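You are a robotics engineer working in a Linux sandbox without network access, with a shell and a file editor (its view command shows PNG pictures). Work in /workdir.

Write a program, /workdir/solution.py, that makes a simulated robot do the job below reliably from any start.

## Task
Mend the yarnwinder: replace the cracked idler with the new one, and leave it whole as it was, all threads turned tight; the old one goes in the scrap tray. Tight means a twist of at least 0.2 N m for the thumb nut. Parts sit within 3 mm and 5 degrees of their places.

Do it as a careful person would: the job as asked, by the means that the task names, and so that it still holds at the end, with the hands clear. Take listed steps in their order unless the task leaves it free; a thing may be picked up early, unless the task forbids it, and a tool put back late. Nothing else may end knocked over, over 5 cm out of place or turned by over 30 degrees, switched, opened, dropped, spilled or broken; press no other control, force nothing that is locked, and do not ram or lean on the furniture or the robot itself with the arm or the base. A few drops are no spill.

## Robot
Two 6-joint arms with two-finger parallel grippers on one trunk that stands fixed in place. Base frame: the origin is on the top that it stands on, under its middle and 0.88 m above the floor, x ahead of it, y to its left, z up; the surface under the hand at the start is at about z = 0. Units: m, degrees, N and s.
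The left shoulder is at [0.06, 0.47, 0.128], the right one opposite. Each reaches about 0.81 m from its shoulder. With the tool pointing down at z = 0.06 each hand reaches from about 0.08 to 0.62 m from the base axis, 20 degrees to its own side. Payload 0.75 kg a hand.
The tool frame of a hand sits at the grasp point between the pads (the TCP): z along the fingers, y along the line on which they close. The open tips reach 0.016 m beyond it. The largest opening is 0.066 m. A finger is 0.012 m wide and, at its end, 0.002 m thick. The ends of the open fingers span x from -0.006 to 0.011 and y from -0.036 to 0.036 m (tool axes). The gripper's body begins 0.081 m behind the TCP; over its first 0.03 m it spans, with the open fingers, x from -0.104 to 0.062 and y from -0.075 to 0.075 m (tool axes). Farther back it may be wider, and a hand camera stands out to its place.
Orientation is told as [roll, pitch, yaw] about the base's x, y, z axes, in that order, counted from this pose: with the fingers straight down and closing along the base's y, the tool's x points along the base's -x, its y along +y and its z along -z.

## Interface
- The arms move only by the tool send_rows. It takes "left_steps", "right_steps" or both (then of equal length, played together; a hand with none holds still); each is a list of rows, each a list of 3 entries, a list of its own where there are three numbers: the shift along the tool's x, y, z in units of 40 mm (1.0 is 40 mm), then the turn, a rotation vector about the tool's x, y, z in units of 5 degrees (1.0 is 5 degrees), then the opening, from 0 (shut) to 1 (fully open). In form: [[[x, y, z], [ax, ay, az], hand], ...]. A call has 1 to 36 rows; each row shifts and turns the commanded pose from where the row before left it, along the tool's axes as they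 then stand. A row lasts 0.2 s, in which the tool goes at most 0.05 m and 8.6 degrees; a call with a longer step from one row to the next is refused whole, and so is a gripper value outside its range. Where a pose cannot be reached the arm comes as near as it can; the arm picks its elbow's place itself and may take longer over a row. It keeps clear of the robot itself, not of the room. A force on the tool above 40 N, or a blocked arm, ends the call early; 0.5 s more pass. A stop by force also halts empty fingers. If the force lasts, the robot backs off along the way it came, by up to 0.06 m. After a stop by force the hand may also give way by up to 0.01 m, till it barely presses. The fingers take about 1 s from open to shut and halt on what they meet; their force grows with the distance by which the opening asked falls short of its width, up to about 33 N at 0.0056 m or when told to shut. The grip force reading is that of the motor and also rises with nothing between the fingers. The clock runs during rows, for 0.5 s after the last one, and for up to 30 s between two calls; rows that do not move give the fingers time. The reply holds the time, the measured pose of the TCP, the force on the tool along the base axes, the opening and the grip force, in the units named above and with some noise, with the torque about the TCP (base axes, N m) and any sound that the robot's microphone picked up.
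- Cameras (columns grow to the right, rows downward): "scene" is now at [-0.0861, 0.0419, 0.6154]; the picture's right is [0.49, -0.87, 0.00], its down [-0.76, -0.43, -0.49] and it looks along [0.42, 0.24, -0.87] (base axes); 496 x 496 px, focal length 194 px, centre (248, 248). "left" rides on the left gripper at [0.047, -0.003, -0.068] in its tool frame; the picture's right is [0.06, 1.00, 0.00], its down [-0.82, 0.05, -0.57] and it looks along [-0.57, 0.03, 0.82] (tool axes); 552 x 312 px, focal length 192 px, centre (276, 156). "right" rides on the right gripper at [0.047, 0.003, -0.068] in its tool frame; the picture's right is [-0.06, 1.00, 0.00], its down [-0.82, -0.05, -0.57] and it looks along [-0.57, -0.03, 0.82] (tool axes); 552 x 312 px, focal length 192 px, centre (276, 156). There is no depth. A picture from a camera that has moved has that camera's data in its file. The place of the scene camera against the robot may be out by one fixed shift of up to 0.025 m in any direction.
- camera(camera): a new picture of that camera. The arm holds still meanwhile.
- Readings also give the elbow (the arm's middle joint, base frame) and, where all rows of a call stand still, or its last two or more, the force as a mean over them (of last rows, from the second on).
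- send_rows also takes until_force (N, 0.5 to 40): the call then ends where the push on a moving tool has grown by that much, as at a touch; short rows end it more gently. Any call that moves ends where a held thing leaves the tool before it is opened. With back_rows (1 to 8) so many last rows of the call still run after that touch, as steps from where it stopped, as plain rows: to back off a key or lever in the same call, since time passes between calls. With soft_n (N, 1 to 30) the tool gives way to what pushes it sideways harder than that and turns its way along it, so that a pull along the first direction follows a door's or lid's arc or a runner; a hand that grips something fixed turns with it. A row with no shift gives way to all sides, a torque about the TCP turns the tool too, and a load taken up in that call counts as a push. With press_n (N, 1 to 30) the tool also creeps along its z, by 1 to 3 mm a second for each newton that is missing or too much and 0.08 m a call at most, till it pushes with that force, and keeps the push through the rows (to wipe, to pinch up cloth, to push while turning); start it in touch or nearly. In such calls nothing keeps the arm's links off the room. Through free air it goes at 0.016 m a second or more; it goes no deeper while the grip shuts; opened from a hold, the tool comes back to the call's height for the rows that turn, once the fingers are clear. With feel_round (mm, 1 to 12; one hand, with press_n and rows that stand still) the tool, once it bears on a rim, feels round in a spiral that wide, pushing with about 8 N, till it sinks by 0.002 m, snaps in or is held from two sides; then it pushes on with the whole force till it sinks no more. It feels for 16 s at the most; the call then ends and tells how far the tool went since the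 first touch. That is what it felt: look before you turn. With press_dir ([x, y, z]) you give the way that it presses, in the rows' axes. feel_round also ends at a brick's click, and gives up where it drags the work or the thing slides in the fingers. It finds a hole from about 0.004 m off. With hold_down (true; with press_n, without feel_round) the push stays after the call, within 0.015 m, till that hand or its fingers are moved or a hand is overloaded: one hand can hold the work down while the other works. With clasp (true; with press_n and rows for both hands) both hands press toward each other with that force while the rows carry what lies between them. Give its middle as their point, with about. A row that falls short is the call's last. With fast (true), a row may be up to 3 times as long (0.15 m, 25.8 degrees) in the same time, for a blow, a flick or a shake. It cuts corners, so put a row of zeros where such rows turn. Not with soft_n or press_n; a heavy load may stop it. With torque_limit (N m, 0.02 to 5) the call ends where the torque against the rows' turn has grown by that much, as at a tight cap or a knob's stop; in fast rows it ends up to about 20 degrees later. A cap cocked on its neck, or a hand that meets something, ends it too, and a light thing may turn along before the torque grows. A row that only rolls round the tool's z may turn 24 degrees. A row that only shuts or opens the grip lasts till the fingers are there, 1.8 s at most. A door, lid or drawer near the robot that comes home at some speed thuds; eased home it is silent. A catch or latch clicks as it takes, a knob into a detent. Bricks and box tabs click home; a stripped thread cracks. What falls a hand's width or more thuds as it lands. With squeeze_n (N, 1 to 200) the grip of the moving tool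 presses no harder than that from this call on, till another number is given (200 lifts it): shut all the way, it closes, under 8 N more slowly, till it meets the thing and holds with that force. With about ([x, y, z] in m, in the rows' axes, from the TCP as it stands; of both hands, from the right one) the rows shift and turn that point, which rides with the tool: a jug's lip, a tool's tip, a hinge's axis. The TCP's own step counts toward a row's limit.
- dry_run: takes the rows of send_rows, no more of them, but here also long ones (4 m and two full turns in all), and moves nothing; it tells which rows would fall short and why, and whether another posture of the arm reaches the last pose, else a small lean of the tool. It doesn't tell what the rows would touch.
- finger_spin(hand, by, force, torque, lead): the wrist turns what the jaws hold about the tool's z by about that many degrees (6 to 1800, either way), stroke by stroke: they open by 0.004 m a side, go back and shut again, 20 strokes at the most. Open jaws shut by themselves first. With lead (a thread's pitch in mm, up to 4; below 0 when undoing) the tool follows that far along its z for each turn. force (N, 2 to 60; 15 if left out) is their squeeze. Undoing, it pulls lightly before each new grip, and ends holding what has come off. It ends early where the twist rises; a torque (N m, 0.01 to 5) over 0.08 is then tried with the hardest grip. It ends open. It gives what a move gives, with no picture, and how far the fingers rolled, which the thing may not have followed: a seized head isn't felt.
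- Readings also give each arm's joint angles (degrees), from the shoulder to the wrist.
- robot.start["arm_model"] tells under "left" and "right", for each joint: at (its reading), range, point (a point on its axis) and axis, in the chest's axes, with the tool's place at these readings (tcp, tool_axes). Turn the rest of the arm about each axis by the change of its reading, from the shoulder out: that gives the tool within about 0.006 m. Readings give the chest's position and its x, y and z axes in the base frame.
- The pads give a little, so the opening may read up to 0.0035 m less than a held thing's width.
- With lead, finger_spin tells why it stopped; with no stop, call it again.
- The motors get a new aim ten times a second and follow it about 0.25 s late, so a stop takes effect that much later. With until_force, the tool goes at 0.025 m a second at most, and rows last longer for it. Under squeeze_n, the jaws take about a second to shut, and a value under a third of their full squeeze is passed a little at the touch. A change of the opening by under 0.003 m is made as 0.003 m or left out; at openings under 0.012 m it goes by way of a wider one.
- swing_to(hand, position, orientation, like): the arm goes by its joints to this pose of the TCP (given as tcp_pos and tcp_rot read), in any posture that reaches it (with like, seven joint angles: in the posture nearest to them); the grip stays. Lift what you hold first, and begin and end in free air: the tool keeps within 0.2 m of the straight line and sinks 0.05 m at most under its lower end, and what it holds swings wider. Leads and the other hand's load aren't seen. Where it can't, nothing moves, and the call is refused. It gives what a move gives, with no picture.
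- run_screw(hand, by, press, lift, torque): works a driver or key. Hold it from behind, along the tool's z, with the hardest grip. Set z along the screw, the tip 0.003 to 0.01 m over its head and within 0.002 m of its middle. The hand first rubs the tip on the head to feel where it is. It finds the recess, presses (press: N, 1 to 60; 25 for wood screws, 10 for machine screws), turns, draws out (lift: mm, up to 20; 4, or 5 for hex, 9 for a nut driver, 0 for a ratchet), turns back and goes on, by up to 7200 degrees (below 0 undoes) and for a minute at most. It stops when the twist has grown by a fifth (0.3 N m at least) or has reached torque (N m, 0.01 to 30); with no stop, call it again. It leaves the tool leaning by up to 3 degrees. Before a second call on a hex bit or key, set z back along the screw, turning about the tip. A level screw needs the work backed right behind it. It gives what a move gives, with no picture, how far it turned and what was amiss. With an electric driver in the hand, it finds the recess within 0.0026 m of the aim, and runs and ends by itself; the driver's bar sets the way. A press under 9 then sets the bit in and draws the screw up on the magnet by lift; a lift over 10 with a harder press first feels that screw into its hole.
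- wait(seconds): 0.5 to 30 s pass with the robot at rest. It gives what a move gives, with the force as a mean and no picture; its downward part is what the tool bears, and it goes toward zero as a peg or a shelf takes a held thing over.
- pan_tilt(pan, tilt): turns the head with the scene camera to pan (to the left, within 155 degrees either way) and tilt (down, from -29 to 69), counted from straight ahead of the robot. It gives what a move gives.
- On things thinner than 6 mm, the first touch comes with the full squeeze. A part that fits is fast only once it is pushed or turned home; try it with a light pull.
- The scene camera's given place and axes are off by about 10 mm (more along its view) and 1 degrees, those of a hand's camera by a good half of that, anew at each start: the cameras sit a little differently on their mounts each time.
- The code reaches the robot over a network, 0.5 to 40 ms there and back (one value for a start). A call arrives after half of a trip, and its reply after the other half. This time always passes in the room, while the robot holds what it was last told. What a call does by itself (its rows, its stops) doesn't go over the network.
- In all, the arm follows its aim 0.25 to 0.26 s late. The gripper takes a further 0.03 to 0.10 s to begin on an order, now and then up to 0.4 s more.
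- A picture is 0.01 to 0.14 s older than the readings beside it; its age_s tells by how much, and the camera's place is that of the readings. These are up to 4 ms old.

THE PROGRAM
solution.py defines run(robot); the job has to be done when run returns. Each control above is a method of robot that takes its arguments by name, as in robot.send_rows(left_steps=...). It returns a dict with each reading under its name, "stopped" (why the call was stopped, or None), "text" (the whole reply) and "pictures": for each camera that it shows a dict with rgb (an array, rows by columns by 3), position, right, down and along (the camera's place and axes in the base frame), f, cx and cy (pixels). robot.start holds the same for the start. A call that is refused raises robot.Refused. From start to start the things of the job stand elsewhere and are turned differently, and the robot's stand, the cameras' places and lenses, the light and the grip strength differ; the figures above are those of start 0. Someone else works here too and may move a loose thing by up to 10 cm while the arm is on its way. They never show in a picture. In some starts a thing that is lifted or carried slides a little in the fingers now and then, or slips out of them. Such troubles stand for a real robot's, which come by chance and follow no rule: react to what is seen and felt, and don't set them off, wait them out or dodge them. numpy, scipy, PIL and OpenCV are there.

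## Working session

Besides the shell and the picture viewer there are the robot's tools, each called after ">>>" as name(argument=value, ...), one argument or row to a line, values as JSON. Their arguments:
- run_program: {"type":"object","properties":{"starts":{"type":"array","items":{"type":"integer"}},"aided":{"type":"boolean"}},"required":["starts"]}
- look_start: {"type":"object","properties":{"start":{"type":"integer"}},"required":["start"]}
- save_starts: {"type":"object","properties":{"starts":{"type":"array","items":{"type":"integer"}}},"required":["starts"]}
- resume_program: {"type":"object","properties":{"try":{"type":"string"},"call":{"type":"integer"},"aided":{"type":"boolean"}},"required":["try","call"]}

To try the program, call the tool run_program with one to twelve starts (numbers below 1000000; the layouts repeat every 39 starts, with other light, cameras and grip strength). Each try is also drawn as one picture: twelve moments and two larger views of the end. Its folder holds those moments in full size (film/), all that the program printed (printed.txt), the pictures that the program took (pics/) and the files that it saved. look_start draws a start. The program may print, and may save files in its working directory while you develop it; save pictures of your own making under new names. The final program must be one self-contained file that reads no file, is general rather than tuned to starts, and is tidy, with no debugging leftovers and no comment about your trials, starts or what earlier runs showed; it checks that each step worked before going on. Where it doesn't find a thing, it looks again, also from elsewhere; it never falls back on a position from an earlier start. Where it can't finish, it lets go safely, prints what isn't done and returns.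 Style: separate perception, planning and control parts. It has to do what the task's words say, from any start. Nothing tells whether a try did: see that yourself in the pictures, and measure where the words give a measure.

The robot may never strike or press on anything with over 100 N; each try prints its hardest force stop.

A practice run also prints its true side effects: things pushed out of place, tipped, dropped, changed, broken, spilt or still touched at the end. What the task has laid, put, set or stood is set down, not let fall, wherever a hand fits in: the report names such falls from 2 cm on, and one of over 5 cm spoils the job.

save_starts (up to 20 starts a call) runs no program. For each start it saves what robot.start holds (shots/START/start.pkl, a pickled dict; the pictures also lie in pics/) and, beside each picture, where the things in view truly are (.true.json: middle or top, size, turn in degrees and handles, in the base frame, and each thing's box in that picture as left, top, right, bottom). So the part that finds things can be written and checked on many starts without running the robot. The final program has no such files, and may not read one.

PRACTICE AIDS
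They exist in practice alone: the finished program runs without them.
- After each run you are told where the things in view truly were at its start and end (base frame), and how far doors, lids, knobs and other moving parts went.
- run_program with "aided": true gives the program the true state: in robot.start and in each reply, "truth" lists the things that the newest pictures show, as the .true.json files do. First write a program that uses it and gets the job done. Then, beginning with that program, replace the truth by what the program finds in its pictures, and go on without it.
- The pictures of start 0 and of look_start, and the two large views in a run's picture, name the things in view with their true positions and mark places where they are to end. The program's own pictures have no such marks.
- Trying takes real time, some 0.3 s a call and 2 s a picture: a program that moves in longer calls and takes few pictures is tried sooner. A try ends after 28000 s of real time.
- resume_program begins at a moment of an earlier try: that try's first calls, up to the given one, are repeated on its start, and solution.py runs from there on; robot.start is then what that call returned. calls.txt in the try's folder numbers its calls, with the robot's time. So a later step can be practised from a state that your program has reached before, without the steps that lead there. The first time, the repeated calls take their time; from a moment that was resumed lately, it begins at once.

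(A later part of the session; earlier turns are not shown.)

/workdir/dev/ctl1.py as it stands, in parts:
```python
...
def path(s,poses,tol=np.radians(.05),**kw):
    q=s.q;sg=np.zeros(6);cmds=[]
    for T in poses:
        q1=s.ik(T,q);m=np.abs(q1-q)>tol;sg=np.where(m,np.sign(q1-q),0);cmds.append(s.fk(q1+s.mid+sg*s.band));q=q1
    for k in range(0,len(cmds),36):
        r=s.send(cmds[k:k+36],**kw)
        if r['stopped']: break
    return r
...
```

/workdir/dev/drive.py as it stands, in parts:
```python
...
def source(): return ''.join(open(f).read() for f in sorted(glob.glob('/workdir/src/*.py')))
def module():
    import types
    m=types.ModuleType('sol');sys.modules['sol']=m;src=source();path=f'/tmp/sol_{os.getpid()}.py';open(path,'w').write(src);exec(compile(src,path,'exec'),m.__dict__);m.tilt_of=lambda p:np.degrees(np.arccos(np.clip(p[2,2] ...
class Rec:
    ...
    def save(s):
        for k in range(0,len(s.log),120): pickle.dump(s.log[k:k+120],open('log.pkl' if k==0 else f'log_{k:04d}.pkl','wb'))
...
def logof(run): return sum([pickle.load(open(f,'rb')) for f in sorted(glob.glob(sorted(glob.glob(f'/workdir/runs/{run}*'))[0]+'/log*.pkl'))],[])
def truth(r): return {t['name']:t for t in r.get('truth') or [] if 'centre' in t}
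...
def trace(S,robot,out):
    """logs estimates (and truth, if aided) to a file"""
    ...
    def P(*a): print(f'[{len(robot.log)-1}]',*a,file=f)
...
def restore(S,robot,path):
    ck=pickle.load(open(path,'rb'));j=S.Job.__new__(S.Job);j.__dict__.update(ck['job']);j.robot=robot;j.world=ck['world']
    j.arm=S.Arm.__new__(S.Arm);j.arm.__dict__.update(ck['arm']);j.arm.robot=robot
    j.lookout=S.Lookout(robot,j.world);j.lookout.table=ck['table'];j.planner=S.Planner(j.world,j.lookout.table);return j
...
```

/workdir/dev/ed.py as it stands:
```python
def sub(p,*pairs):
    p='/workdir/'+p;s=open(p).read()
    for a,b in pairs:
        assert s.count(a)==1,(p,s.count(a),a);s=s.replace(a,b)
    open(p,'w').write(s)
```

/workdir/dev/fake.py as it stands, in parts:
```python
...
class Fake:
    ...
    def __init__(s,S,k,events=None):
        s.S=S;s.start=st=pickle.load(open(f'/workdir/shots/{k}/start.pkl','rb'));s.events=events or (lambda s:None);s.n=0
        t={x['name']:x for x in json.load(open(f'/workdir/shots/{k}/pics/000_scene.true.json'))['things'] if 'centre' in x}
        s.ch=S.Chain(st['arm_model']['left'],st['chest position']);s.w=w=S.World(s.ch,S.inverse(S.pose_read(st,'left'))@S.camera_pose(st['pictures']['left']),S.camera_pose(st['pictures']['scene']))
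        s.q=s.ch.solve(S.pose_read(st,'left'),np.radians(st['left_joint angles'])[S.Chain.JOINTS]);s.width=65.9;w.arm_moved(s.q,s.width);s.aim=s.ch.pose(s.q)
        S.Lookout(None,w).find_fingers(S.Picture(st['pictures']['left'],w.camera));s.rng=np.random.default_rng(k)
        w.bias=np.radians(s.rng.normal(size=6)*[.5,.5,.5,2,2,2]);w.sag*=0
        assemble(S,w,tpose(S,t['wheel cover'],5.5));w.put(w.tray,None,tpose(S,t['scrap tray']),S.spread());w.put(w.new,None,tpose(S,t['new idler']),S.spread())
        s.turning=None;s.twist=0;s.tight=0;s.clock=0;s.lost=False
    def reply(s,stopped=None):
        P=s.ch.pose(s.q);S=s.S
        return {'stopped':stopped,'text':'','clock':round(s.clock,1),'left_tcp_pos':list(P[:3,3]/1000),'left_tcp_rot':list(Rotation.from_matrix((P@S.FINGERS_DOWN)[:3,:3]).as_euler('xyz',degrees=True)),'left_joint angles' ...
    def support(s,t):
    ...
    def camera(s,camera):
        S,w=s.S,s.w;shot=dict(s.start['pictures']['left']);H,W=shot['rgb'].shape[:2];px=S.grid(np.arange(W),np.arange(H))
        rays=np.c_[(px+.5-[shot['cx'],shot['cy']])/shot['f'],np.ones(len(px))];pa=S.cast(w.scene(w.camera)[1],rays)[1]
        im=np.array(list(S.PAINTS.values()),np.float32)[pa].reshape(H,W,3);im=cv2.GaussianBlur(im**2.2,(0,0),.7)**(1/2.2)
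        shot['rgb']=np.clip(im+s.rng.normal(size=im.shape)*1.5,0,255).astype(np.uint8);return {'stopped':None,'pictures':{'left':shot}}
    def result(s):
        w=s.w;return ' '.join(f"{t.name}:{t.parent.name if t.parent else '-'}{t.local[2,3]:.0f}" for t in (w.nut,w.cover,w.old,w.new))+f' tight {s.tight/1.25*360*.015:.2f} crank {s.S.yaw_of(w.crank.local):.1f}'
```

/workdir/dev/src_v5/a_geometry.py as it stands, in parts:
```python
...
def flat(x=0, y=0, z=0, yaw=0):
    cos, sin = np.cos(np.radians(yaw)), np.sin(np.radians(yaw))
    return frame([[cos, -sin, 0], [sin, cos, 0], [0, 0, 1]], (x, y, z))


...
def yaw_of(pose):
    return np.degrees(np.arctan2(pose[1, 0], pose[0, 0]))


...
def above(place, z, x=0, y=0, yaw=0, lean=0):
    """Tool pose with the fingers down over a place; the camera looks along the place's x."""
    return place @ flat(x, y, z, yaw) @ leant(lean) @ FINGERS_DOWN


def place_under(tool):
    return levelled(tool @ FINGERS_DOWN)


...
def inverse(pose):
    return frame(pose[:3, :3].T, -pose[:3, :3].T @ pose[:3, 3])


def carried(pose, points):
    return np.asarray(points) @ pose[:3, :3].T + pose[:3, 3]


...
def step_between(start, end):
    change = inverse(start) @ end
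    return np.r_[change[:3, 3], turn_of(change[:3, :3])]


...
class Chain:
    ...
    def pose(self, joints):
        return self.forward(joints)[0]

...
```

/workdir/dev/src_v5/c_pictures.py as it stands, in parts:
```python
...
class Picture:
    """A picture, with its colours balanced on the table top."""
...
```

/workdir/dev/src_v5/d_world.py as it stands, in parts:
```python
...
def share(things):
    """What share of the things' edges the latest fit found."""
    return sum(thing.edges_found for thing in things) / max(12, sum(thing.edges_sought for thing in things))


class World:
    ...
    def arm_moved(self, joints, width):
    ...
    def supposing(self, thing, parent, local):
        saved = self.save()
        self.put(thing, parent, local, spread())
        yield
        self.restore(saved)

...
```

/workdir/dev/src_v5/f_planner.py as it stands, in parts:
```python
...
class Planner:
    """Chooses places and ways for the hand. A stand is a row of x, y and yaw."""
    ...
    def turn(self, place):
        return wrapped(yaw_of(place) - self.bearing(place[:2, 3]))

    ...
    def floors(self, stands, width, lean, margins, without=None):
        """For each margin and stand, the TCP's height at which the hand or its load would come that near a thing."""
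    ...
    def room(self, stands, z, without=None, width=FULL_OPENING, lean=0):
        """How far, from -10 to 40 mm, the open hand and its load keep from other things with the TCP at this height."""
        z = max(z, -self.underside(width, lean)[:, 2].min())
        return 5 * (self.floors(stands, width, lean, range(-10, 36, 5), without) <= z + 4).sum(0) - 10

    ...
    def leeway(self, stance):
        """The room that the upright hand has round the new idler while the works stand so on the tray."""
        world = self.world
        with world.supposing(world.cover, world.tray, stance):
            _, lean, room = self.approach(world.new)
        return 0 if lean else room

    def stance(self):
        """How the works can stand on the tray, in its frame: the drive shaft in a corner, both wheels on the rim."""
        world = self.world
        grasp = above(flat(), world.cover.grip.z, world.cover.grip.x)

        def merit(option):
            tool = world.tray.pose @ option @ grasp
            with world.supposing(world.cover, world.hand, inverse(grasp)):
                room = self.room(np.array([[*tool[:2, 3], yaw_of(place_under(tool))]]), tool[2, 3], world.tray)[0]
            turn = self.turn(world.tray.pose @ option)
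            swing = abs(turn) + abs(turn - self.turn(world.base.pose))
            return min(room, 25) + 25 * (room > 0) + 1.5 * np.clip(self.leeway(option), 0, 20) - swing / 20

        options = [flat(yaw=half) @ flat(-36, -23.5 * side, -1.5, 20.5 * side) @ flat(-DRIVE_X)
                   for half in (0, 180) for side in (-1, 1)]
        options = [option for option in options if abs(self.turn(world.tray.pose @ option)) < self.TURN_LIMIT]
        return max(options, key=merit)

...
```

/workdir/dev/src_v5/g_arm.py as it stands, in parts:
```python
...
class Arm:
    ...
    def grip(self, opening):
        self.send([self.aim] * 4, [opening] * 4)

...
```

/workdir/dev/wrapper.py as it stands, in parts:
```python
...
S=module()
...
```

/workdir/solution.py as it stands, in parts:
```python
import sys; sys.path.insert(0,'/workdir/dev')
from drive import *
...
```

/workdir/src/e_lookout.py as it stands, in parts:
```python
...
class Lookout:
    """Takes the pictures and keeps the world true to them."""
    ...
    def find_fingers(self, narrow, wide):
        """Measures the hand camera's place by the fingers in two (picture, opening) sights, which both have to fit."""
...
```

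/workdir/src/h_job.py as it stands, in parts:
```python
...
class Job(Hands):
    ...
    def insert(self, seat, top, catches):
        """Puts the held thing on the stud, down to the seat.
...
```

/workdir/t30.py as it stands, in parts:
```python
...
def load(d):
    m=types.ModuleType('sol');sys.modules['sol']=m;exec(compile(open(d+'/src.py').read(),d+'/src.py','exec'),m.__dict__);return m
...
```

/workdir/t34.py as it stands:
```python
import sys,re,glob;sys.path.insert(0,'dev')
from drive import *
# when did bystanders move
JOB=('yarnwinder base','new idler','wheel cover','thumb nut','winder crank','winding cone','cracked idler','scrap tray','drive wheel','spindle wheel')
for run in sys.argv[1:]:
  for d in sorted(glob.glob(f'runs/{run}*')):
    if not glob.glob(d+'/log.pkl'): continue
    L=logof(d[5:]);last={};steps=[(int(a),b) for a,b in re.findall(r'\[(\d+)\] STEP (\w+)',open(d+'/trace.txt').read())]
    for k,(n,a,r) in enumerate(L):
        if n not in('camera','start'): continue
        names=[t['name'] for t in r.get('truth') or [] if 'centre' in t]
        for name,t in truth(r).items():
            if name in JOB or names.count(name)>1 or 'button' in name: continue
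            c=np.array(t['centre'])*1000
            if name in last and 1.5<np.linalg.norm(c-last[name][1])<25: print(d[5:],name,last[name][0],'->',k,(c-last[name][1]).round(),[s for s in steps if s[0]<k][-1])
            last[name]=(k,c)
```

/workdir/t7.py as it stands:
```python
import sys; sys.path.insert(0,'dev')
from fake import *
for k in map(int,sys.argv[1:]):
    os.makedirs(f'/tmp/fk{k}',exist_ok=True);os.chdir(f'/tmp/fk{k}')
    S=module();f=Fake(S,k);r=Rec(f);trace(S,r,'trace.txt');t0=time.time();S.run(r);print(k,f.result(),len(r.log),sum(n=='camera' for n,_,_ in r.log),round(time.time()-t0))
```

```bash
cd /workdir && python3 t34.py 044 045 048 049 ; sed -n '/STEP park_works/,/STEP remove_old/p' runs/049*418*/trace.txt | cut -c1-260; cat t12.py; cat t11.py
```

```text
044_start111 yarnwinder leaflet 187 -> 196 [4. 0. 0.] (167, 'park_works')
044_start72 yarnwinder leaflet 205 -> 214 [3. 0. 0.] (177, 'park_works')
048_start111 yarnwinder leaflet 173 -> 182 [4. 0. 0.] (153, 'park_works')
049_start418 yarnwinder leaflet 156 -> 164 [ 8. -1.  0.] (137, 'park_works')
[137] STEP park_works clock None real 1103 yarbas[134,101,59]y-83t0 newidl[242,300,8]y-105t0 whecov[132,117,51]y-83t0 thunut[267,123,7]y-120t0 wincra[124,189,87]y-83t1 wincon[138,65,99]y-83t0 scrtra[363,257,14]y-12t0
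[137]   route to [130.2 126.5 161.5 -83.9   0.1] z 58 127 162 162 rows 10 11
[140]   look base OK bas107/111 cov82/85 cra13/13 con31/48 old0/0 han145/162 ag [0.83] d [0.1 0.  0.4 0. ] tcp [-12.1   1.6 162.1   0.    0.2] crank -0.0
[141]   route to [130.2 126.8  86.5 -83.9   0.1] z 151 87 rows 7
[143]   look base OK bas143/152 cov115/119 cra16/16 con21/45 old0/0 han160/162 ag [0.76] d [ 0.1 -0.7 -0.4 -0.1] tcp [-13.    1.3  87.3  -0.1   0.3] crank -0.0
[144]   settle [ 0.5  0.3  0.5 -0.1  0.   0.1] droop [ 0.1 -1.1 -0.3 -0.   0.1  0.1]
[146]   look base OK bas147/155 cov129/134 cra18/18 con11/31 old0/0 han153/156 ag [0.71] d [-0.1 -0.3 -0.2 -0.1] tcp [-12.1   0.4  60.7  -0.    0.2] crank 0.0
[146]   settle [-0.4  0.2  0.8  0.   0.2 -0.1] droop [ 0.1 -1.2 -0.2 -0.   0.   0.1]
[149]   push miss [-1.   0.5 -0.6] held z 11.7
[150]   load cover cov131/141 cra18/18 con13/34 [ 12.    0.1 -60.4  -0.1   0.3] w 53.3
[150]   look base OK bas120/131 old0/0 han153/156 ag [0.64] d [0.  0.5 0.3 0.1] tcp [-11.2   0.4  71.8   0.    0.3]
[150]   route to [330.7 181.4 104.  -32.4   0.3] z 82 146 96 79 87 rows 7 17 3
[154]   load cover cov81/139 cra18/18 con9/29 [ 12.    0.1 -60.4  -0.1   0.3] w 53.3
[154]   look tray OK tra29/30 han153/156 ag [0.61] d [ 1.   1.7 -0.1 -0.4] tcp [ 10.9  81.7 105.2 160.2   0. ]
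[154]   route to [330.2 182.6  99.  -32.8   0.3] z 99 rows 1
[156]   load cover cov81/140 cra18/18 con8/33 [ 12.    0.1 -60.4  -0.1   0.3] w 53.3
[156]   look tray OK tra30/32 han153/156 ag [0.62] d [ 0.4  0.7  0.1 -0.1] tcp [ 11.2  81.7 102.1 159.7   0.3]
[156]   route to [365.6 265.3  96.9 -32.9   0.3] z 97 129 108 rows 11 3
[159]   settle [ 0.2  0.7 -0.8  0.1 -0.   0.1] droop [ 0.  -0.9  0.1  0.  -0.   0.2]
[160]   push miss [-0.7 -1.2 -2.7] held z -1.7
[163]   push miss [1.  0.5 2.4] held z 
[164]   look cover OK cov84/124 cra18/18 con16/42 han154/162 ag [0.69] d [ 1.4 -1.3  0.2 -0.6] tcp [-12.1   1.   83.    0.5   1.1] crank -0.0
[164] STEP remove_old_idler clock None real 1276 yarbas[134,101,59]y-83t0 newidl[242,300,8]y-105t0 whecov[373,257,51]y-33t3 thunut[267,123,7]y-120t0 wincra[314,296,88]y-33t0 wincon[418,229,100]y-33t1 scrtra[363,257,14]y-12t0
import sys; sys.path.insert(0,'dev')
from drive import *
# t12 RUN from to name : readings and truth
L=logof(sys.argv[1])
for k in range(int(sys.argv[2]),int(sys.argv[3])+1):
    n,a,r=L[k];t=truth(r)
    print(k,n,len(a.get('left_steps',[])),(1000*np.array(r['left_tcp_pos'])).round(1) if 'left_tcp_pos' in r else '',r.get('left_width'),r.get('left_grasp_force'),r.get('left_ft_force'),*[(x[:9],(1000*np.array(t[x]['centre'])).round(1).tolist(),t[x]['yaw']) for x in sys.argv[4:] if x in t])
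import sys; sys.path.insert(0,'dev')
from drive import *
import cv2
# t11 RUN call call ... : raw pictures
L=logof(sys.argv[1]);ims=[]
for k in map(int,sys.argv[2:]):
    im=np.ascontiguousarray(L[k][2]['pictures']['left']['rgb'][::-1,::-1,::-1]);cv2.putText(im,str(k),(5,20),0,.6,(0,255,255),2);ims.append(im)
sheet(ims,2 if len(ims)<7 else 3)
```

```bash
cd /workdir && python3 - <<'EOF'
import sys; sys.path.insert(0,'dev')
from ed import sub
sub('dev/fake.py',("S.Lookout(None,w).find_fingers(S.Picture(st['pictures']['left'],w.camera));","sg=(S.Picture(st['pictures']['left'],w.camera),s.width);S.Lookout(None,w).find_fingers(sg,sg);"))
from drive import *
for run,k in (('049_start418',156),('049_start418',164),('044_start111',187),('044_start72',205)):
    L=logof(run)
    print(run,k,L[k][2].get('left_tcp_pos'),L[k][2].get('left_tcp_rot'))
    for t in L[k][2]['truth']:
        if 'leaflet' in t['name']: print(t)
EOF
python3 t11.py 049_start418 150 154 156 164; (OMP_NUM_THREADS=1 python3 t7.py 100 & OMP_NUM_THREADS=1 python3 t7.py 101; wait)
```

```text
049_start418 156 None None
{'name': 'yarnwinder leaflet', 'centre': [0.53, 0.145, 0.133], 'size': [0.42, 0.193, 0.265], 'yaw': -90.0, 'tilt': 0, 'foot_top_z': [0.0, 0.265]}
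049_start418 164 None None
{'name': 'yarnwinder leaflet', 'centre': [0.538, 0.144, 0.133], 'size': [0.42, 0.193, 0.265], 'yaw': -91.0, 'tilt': 0, 'foot_top_z': [0.0, 0.265]}
044_start111 187 None None
{'name': 'yarnwinder leaflet', 'centre': [0.48, 0.195, 0.133], 'size': [0.42, 0.193, 0.265], 'yaw': -90.0, 'tilt': 0, 'foot_top_z': [0.0, 0.265]}
044_start72 205 None None
{'name': 'yarnwinder leaflet', 'centre': [0.48, 0.195, 0.133], 'size': [0.42, 0.193, 0.265], 'yaw': -90.0, 'tilt': 0, 'foot_top_z': [0.0, 0.265]}
[455] The nut is tight at a reading of 0.47 N m.
[484] The yarnwinder is mended.
101 nut:base55 cover:base0 old idler:tray4 new idler:base27 tight 0.35 crank 0.0 486 76 50
[455] The nut is tight at a reading of 0.48 N m.
[484] The yarnwinder is mended.
100 nut:base55 cover:base0 old idler:tray4 new idler:base27 tight 0.36 crank 0.0 486 76 51
```

View /workdir/v/a.png

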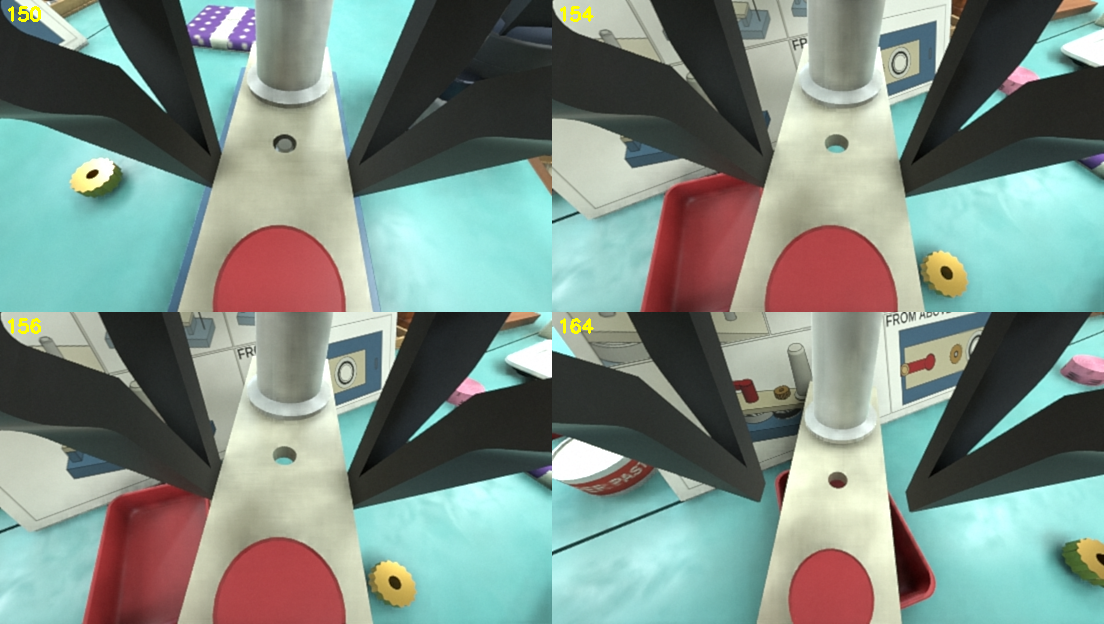

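```bash
cd /workdir && cat > t35.py <<'EOF'
import sys,re,glob;sys.path.insert(0,'dev')
from drive import *
S=module()
for run in sys.argv[1:]:
  for d in sorted(glob.glob(f'runs/{run}*')):
    ck=sorted(glob.glob(d+'/ck_park_works_*.pkl'))
    if not ck: continue
    c=pickle.load(open(ck[0],'rb'));w=c['world'];P=S.Planner(w,c['table'])
    L=logof(d[5:]);leaf=[truth(r).get('yarnwinder leaflet') for _,_,r in L];leaf=[l for l in leaf if l]
    grasp=S.above(S.flat(),w.cover.grip.z,w.cover.grip.x);ch=P.stance()
    print(d[5:],'tray',w.tray.pose[:2,3].round(),round(S.yaw_of(w.tray.pose)),'leaf',leaf and leaf[0]['centre'][:2])
    for half in (0,180):
      for side in (-1,1):
        o=S.flat(yaw=half)@S.flat(-36,-23.5*side,-1.5,20.5*side)@S.flat(-S.DRIVE_X);tool=w.tray.pose@o@grasp;turn=P.turn(w.tray.pose@o)
        with w.supposing(w.cover,w.hand,S.inverse(grasp)):
            st=np.array([[*tool[:2,3],S.yaw_of(S.place_under(tool))]]);room=P.room(st,tool[2,3],w.tray)[0];fl=P.floors(st,66,0,range(-30,1,10),w.tray)[:,0]
        cs=S.carried(w.tray.pose@o,[(90.5,27,0),(90.5,-27,0),(-101,27,0),(-101,-27,0)])
        print('   ','*' if np.allclose(o,ch) else ' ',half,side,'turn',round(turn),'room',room,'floors',fl.round(),'leeway',P.leeway(o),'max x',cs[:,0].max().round())
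EOF
python3 t35.py 049 044_start111 044_start72
```

```text
049_start390 tray [341. 329.] 97 leaf [0.53, 0.145]
      0 -1 turn 102 room 40 floors [53. 53. 53. 53.] leeway 35 max x 381.0
      0 1 turn 142 room 20 floors [53. 53. 53. 53.] leeway 40 max x 414.0
      180 -1 turn -74 room 20 floors [53. 53. 53. 53.] leeway 35 max x 396.0
    * 180 1 turn -33 room 35 floors [53. 53. 53. 53.] leeway 35 max x 405.0
049_start391 tray [366. 302.] 92 leaf [0.53, 0.145]
      0 -1 turn 99 room 15 floors [53. 53. 53. 53.] leeway 30 max x 415.0
      0 1 turn 139 room 0 floors [ 53.  53.  53. 165.] leeway 20 max x 433.0
      180 -1 turn -78 room 5 floors [53. 53. 53. 53.] leeway 25 max x 427.0
    * 180 1 turn -36 room 10 floors [53. 53. 53. 53.] leeway 25 max x 422.0
049_start392 tray [332. 212.] 166 leaf [0.53, 0.095]
      0 -1 turn -169 room 30 floors [53. 53. 53. 53.] leeway 0 max x 415.0
      0 1 turn -129 room 20 floors [53. 53. 53. 53.] leeway -10 max x 421.0
    * 180 -1 turn 8 room 20 floors [53. 53. 53. 53.] leeway 25 max x 439.0
      180 1 turn 50 room 5 floors [53. 53. 53. 60.] leeway 15 max x 440.0
049_start393 tray [353. 260.] 82 leaf [0.53, 0.195]
      0 -1 turn 95 room 30 floors [53. 53. 53. 53.] leeway 40 max x 419.0
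      0 1 turn 135 room 30 floors [53. 53. 53. 53.] leeway 35 max x 407.0
      180 -1 turn -81 room 30 floors [53. 53. 53. 53.] leeway 40 max x 427.0
    * 180 1 turn -40 room 40 floors [53. 53. 53. 53.] leeway 40 max x 392.0
049_start416 tray [330. 297.] 102 leaf [0.53, 0.145]
      0 -1 turn 113 room 40 floors [53. 53. 53. 53.] leeway 20 max x 363.0
      0 1 turn 153 room 35 floors [53. 53. 53. 53.] leeway 5 max x 408.0
      180 -1 turn -64 room 35 floors [53. 53. 53. 53.] leeway 30 max x 379.0
    * 180 1 turn -22 room 40 floors [53. 53. 53. 53.] leeway 20 max x 401.0
049_start417 tray [360. 334.] 98 leaf [0.53, 0.145]
      0 -1 turn 100 room 40 floors [53. 53. 53. 53.] leeway 40 max x 400.0
      0 1 turn 140 room 20 floors [53. 53. 53. 53.] leeway 40 max x 433.0
      180 -1 turn -76 room 25 floors [53. 53. 53. 53.] leeway 40 max x 415.0
    * 180 1 turn -35 room 40 floors [53. 53. 53. 53.] leeway 40 max x 424.0
049_start418 tray [361. 260.] 168 leaf [0.53, 0.145]
      0 -1 turn -176 room 15 floors [53. 53. 53. 53.] leeway -10 max x 445.0
      0 1 turn -136 room 10 floors [53. 53. 53. 53.] leeway -5 max x 450.0
    * 180 -1 turn 1 room 5 floors [53. 53. 53. 53.] leeway 20 max x 469.0
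      180 1 turn 43 room -5 floors [53. 53. 53. 67.] leeway 35 max x 469.0
049_start419 tray [342. 268.] 96 leaf [0.53, 0.095]
      0 -1 turn 110 room 40 floors [53. 53. 53. 53.] leeway 40 max x 385.0
      0 1 turn 150 room 25 floors [53. 53. 53. 53.] leeway 40 max x 415.0
      180 -1 turn -67 room 20 floors [53. 53. 53. 53.] leeway 40 max x 399.0
    * 180 1 turn -25 room 40 floors [53. 53. 53. 53.] leeway 40 max x 405.0
049_start420 tray [360. 318.] 88 leaf [0.53, 0.145]
    * 0 -1 turn 93 room 20 floors [53. 53. 53. 53.] leeway 20 max x 415.0
      0 1 turn 133 room 5 floors [53. 53. 53. 53.] leeway 10 max x 423.0
      180 -1 turn -83 room 15 floors [53. 53. 53. 53.] leeway 20 max x 426.0
      180 1 turn -41 room 20 floors [53. 53. 53. 53.] leeway 10 max x 410.0
049_start424 tray [344. 262.] 145 leaf [0.53, 0.145]
      0 -1 turn 162 room 40 floors [53. 53. 53. 53.] leeway 0 max x 408.0
      0 1 turn -159 room 25 floors [53. 53. 53. 60.] leeway 0 max x 437.0
    * 180 -1 turn -20 room 25 floors [53. 53. 53. 53.] leeway 30 max x 432.0
      180 1 turn 22 room 20 floors [53. 53. 53. 60.] leeway 0 max x 449.0
049_start425 tray [361. 254.] 98 leaf [0.53, 0.095]
      0 -1 turn 112 room 10 floors [53. 53. 53. 53.] leeway 40 max x 400.0
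      0 1 turn 152 room 0 floors [ 53.  53.  53. 165.] leeway 40 max x 435.0
      180 -1 turn -65 room -5 floors [ 53.  53.  53. 165.] leeway 40 max x 415.0
    * 180 1 turn -23 room 10 floors [53. 53. 53. 53.] leeway 35 max x 427.0
044_start111 tray [303. 368.] 5 leaf [0.48, 0.195]
    * 0 -1 turn 5 room -10 floors [ 53.  53. 216. 256.] leeway 40 max x 413.0
      0 1 turn 47 room -10 floors [ 53. 146. 216. 216.] leeway 40 max x 413.0
      180 -1 turn -170 room 5 floors [53. 53. 53. 60.] leeway 40 max x 392.0
      180 1 turn -131 room 0 floors [ 53.  53.  53. 176.] leeway 40 max x 390.0
044_start72 tray [299. 362.] 4 leaf [0.48, 0.195]
    * 0 -1 turn 5 room -10 floors [ 53.  53. 176. 256.] leeway 40 max x 409.0
      0 1 turn 48 room -10 floors [ 53.  53. 216. 256.] leeway 40 max x 408.0
      180 -1 turn -170 room 0 floors [ 53.  53.  53. 256.] leeway 40 max x 387.0
      180 1 turn -131 room 0 floors [ 53.  53.  53. 176.] leeway 40 max x 386.0
```

```bash
cd /workdir && cat > t35.py <<'EOF'
import sys,re,glob;sys.path.insert(0,'dev')
from drive import *
S=module();seen=set()
for run in sys.argv[1:]:
  for d in sorted(glob.glob(f'runs/{run}*')):
    ck=sorted(glob.glob(d+'/ck_park_works_*.pkl'))
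    lay=int(d.split('start')[1])%39
    if not ck or lay in seen: continue
    try: c=pickle.load(open(ck[0],'rb'));w=c['world'];P=S.Planner(w,c['table']);P.stance()
    except Exception as e: continue
    seen.add(lay)
    L=pickle.load(open(d+'/log.pkl','rb'));leaf=[truth(r).get('yarnwinder leaflet') for _,_,r in L];leaf=[l for l in leaf if l]
    grasp=S.above(S.flat(),w.cover.grip.z,w.cover.grip.x);out=[]
    for m,x in ((1,S.DRIVE_X),(-1,S.SPINDLE_X)):
     best=(-1e9,)
     for half in (0,180):
      for side in (-1,1):
        o=S.flat(yaw=half)@S.flat(-36*m,-23.5*side*m,-1.5,20.5*side)@S.flat(-x);tool=w.tray.pose@o@grasp;turn=P.turn(w.tray.pose@o)
        if abs(turn)>125: continue
        with w.supposing(w.cover,w.hand,S.inverse(grasp)):
            st=np.array([[*tool[:2,3],S.yaw_of(S.place_under(tool))]]);room=P.room(st,tool[2,3],w.tray)[0]
        cs=S.carried(w.tray.pose@o,[(90.5,27,0),(90.5,-27,0),(-101,27,0),(-101,-27,0)]);lw=P.leeway(o)
        mer=min(room,25)+25*(room>0)+1.5*np.clip(lw,0,20)-(abs(turn)+abs(turn-P.turn(w.base.pose)))/20
        best=max(best,(mer,turn,room,lw,(1000*leaf[0]['centre'][0]-71 if leaf else 999)-cs[:,0].max()))
     out.append(np.round(best))
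    print(lay,d[5:],*out)
EOF
python3 t35.py 049 048 045 044 043 042 | sort -n
```

```text
0 049_start390 [ 77. -33.  35.  35.  54.] [ 77. -37.  30.  40.  46.]
1 049_start391 [ 62. -36.  10.  25.  37.] [ 64. 101.  20.  25.  32.]
2 049_start392 [71.  8. 20. 25. 20.] [61. 11. 30. 10. 46.]
3 049_start393 [ 76. -40.  40.  40.  67.] [ 75. -44.  30.  40.  52.]
4 045_start160 [ 75. -43.  25.  40.  60.] [ 70. -87.  20.  25.  42.]
5 045_start200 [ 75. -50.  40.  35.  87.] [ 75. -55.  40.  40.  72.]
6 045_start201 [ 75. -42.  35.  30.  46.] [ 64. -46.  15.  35.  37.]
7 045_start202 [ 78. -44.  35.  40.  81.] [ 77. -49.  35.  40.  68.]
8 045_start203 [73. 65. 40. 25. 29.] [73. 69. 35. 25. 29.]
9 045_start204 [ 75. -72.  40.  30.  55.] [ 74. -76.  25.  35.  31.]
10 045_start205 [74. 72. 40. 35. 42.] [74. 76. 35. 40. 41.]
11 045_start206 [ 77. -35.  25.  40.  81.] [ 73. -79.  30.  40.  47.]
12 048_start207 [  56. -109.   10.   40.   25.] [75. 30. 25. 40. 20.]
13 045_start208 [53. 32. 10. 15.  2.] [63. -7. 10. 35. 29.]
19 045_start175 [ 77. -34.  40.  40.  35.] [ 76. -38.  25.  40.  26.]
20 044_start176 [ 77. -29.  25.  35.  35.] [ 77. -34.  30.  40.  28.]
23 048_start374 [  69. -117.   25.   35.   32.] [78. 23. 25. 35. 30.]
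24 045_start102 [ 77. -36.  40.  35.  84.] [ 77. -41.  25.  30.  73.]
25 044_start64 [ 59. -11.  20.  10.  -1.] [44. -9. 20. -5. 25.]
26 049_start416 [ 77. -22.  40.  20.  58.] [ 77. -27.  40.  25.  52.]
27 049_start417 [ 76. -35.  40.  40.  35.] [ 72. -79.  40.  40.  59.]
28 049_start418 [ 60.   1.   5.  20. -10.] [58. 43. 15. 15. 11.]
29 049_start419 [ 79. -25.  40.  40.  54.] [ 78. -29.  25.  40.  45.]
30 049_start420 [65. 93. 20. 20. 44.] [ 59. -46.  15.  15.  37.]
31 044_start70 [65. 87. 25. 15. 29.] [67. 90. 20. 25. 22.]
33 048_start111 [ 17.   5. -10.  40.  -4.] [22.  9. -5. 40. 19.]
34 049_start424 [ 79. -20.  25.  30.  27.] [ 79. -18.  40.  20.  53.]
35 049_start425 [ 63. -23.  10.  35.  32.] [ 68. -27.  15.  40.  25.]
```

```bash
cd /workdir && cat > /tmp/e2.py <<'EOF'
import sys;sys.path.insert(0,'/workdir/dev')
from ed import sub
sub('src/f_planner.py',
('in its frame: the drive shaft in a corner, both wheels on the rim.','in its frame: one shaft in a corner, both wheels on the rim.'),
('return min(room, 25) + 25 * (room > 0)','return 2 * min(room, 20) + 25 * (room > 0)'),
('''        options = [flat(yaw=half) @ flat(-36, -23.5 * side, -1.5, 20.5 * side) @ flat(-DRIVE_X)
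                   for half in (0, 180) for side in (-1, 1)]
''','''        options = [flat(yaw=half) @ flat(36 * end, 23.5 * end * side, -1.5, 20.5 * side) @ flat(-shaft)
                   for half in (0, 180) for side in (-1, 1) for end, shaft in ((-1, DRIVE_X), (1, SPINDLE_X))]
'''))
EOF
python3 /tmp/e2.py && cat > dev/wrapper_m.py <<'EOF'
import sys; sys.path.insert(0,'/workdir/dev')
import drive
from drive import *
text=source().replace("((-1, DRIVE_X), (1, SPINDLE_X))","((1, SPINDLE_X),)");drive.source=lambda:text
S=module()
@wrap
def run(robot):
    open('src.py','w').write(text);P=trace(S,robot,'trace.txt');ff=S.Lookout.find_fingers
    def g(self,*a):
        r=ff(self,*a);w=self.world;sh=[]
        if r:
            sv=w.save()
            for p,wd in a: w.arm_moved(w.joints,wd);w.fit(p,[w.hand],(2,));sh.append(round(S.share([w.hand]),2))
            w.restore(sv)
        P('CALIB',r,sh,S.step_between(w.camera_mount,w.camera.local)[:3].round(1));return r
    S.Lookout.find_fingers=g;S.run(robot)
EOF
cp dev/wrapper_m.py solution.py; mkdir -p /tmp/fkm && cd /tmp/fkm && OMP_NUM_THREADS=1 python3 - <<'EOF'
import sys; sys.path.insert(0,'/workdir/dev'); sys.path.insert(0,'/workdir')
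import solution, fake
f=fake.Fake(solution.S,111);solution.run(f);print(f.result())
EOF
grep -a CALIB /tmp/fkm/trace.txt
```

```text
[473] The nut is tight at a reading of 0.48 N m.
[502] The yarnwinder is mended.
nut:base55 cover:base0 old idler:tray4 new idler:base27 tight 0.36 crank 0.0
[6] CALIB True [np.float64(1.0), np.float64(1.0)] [-0.7 -1.5 -1. ]
```

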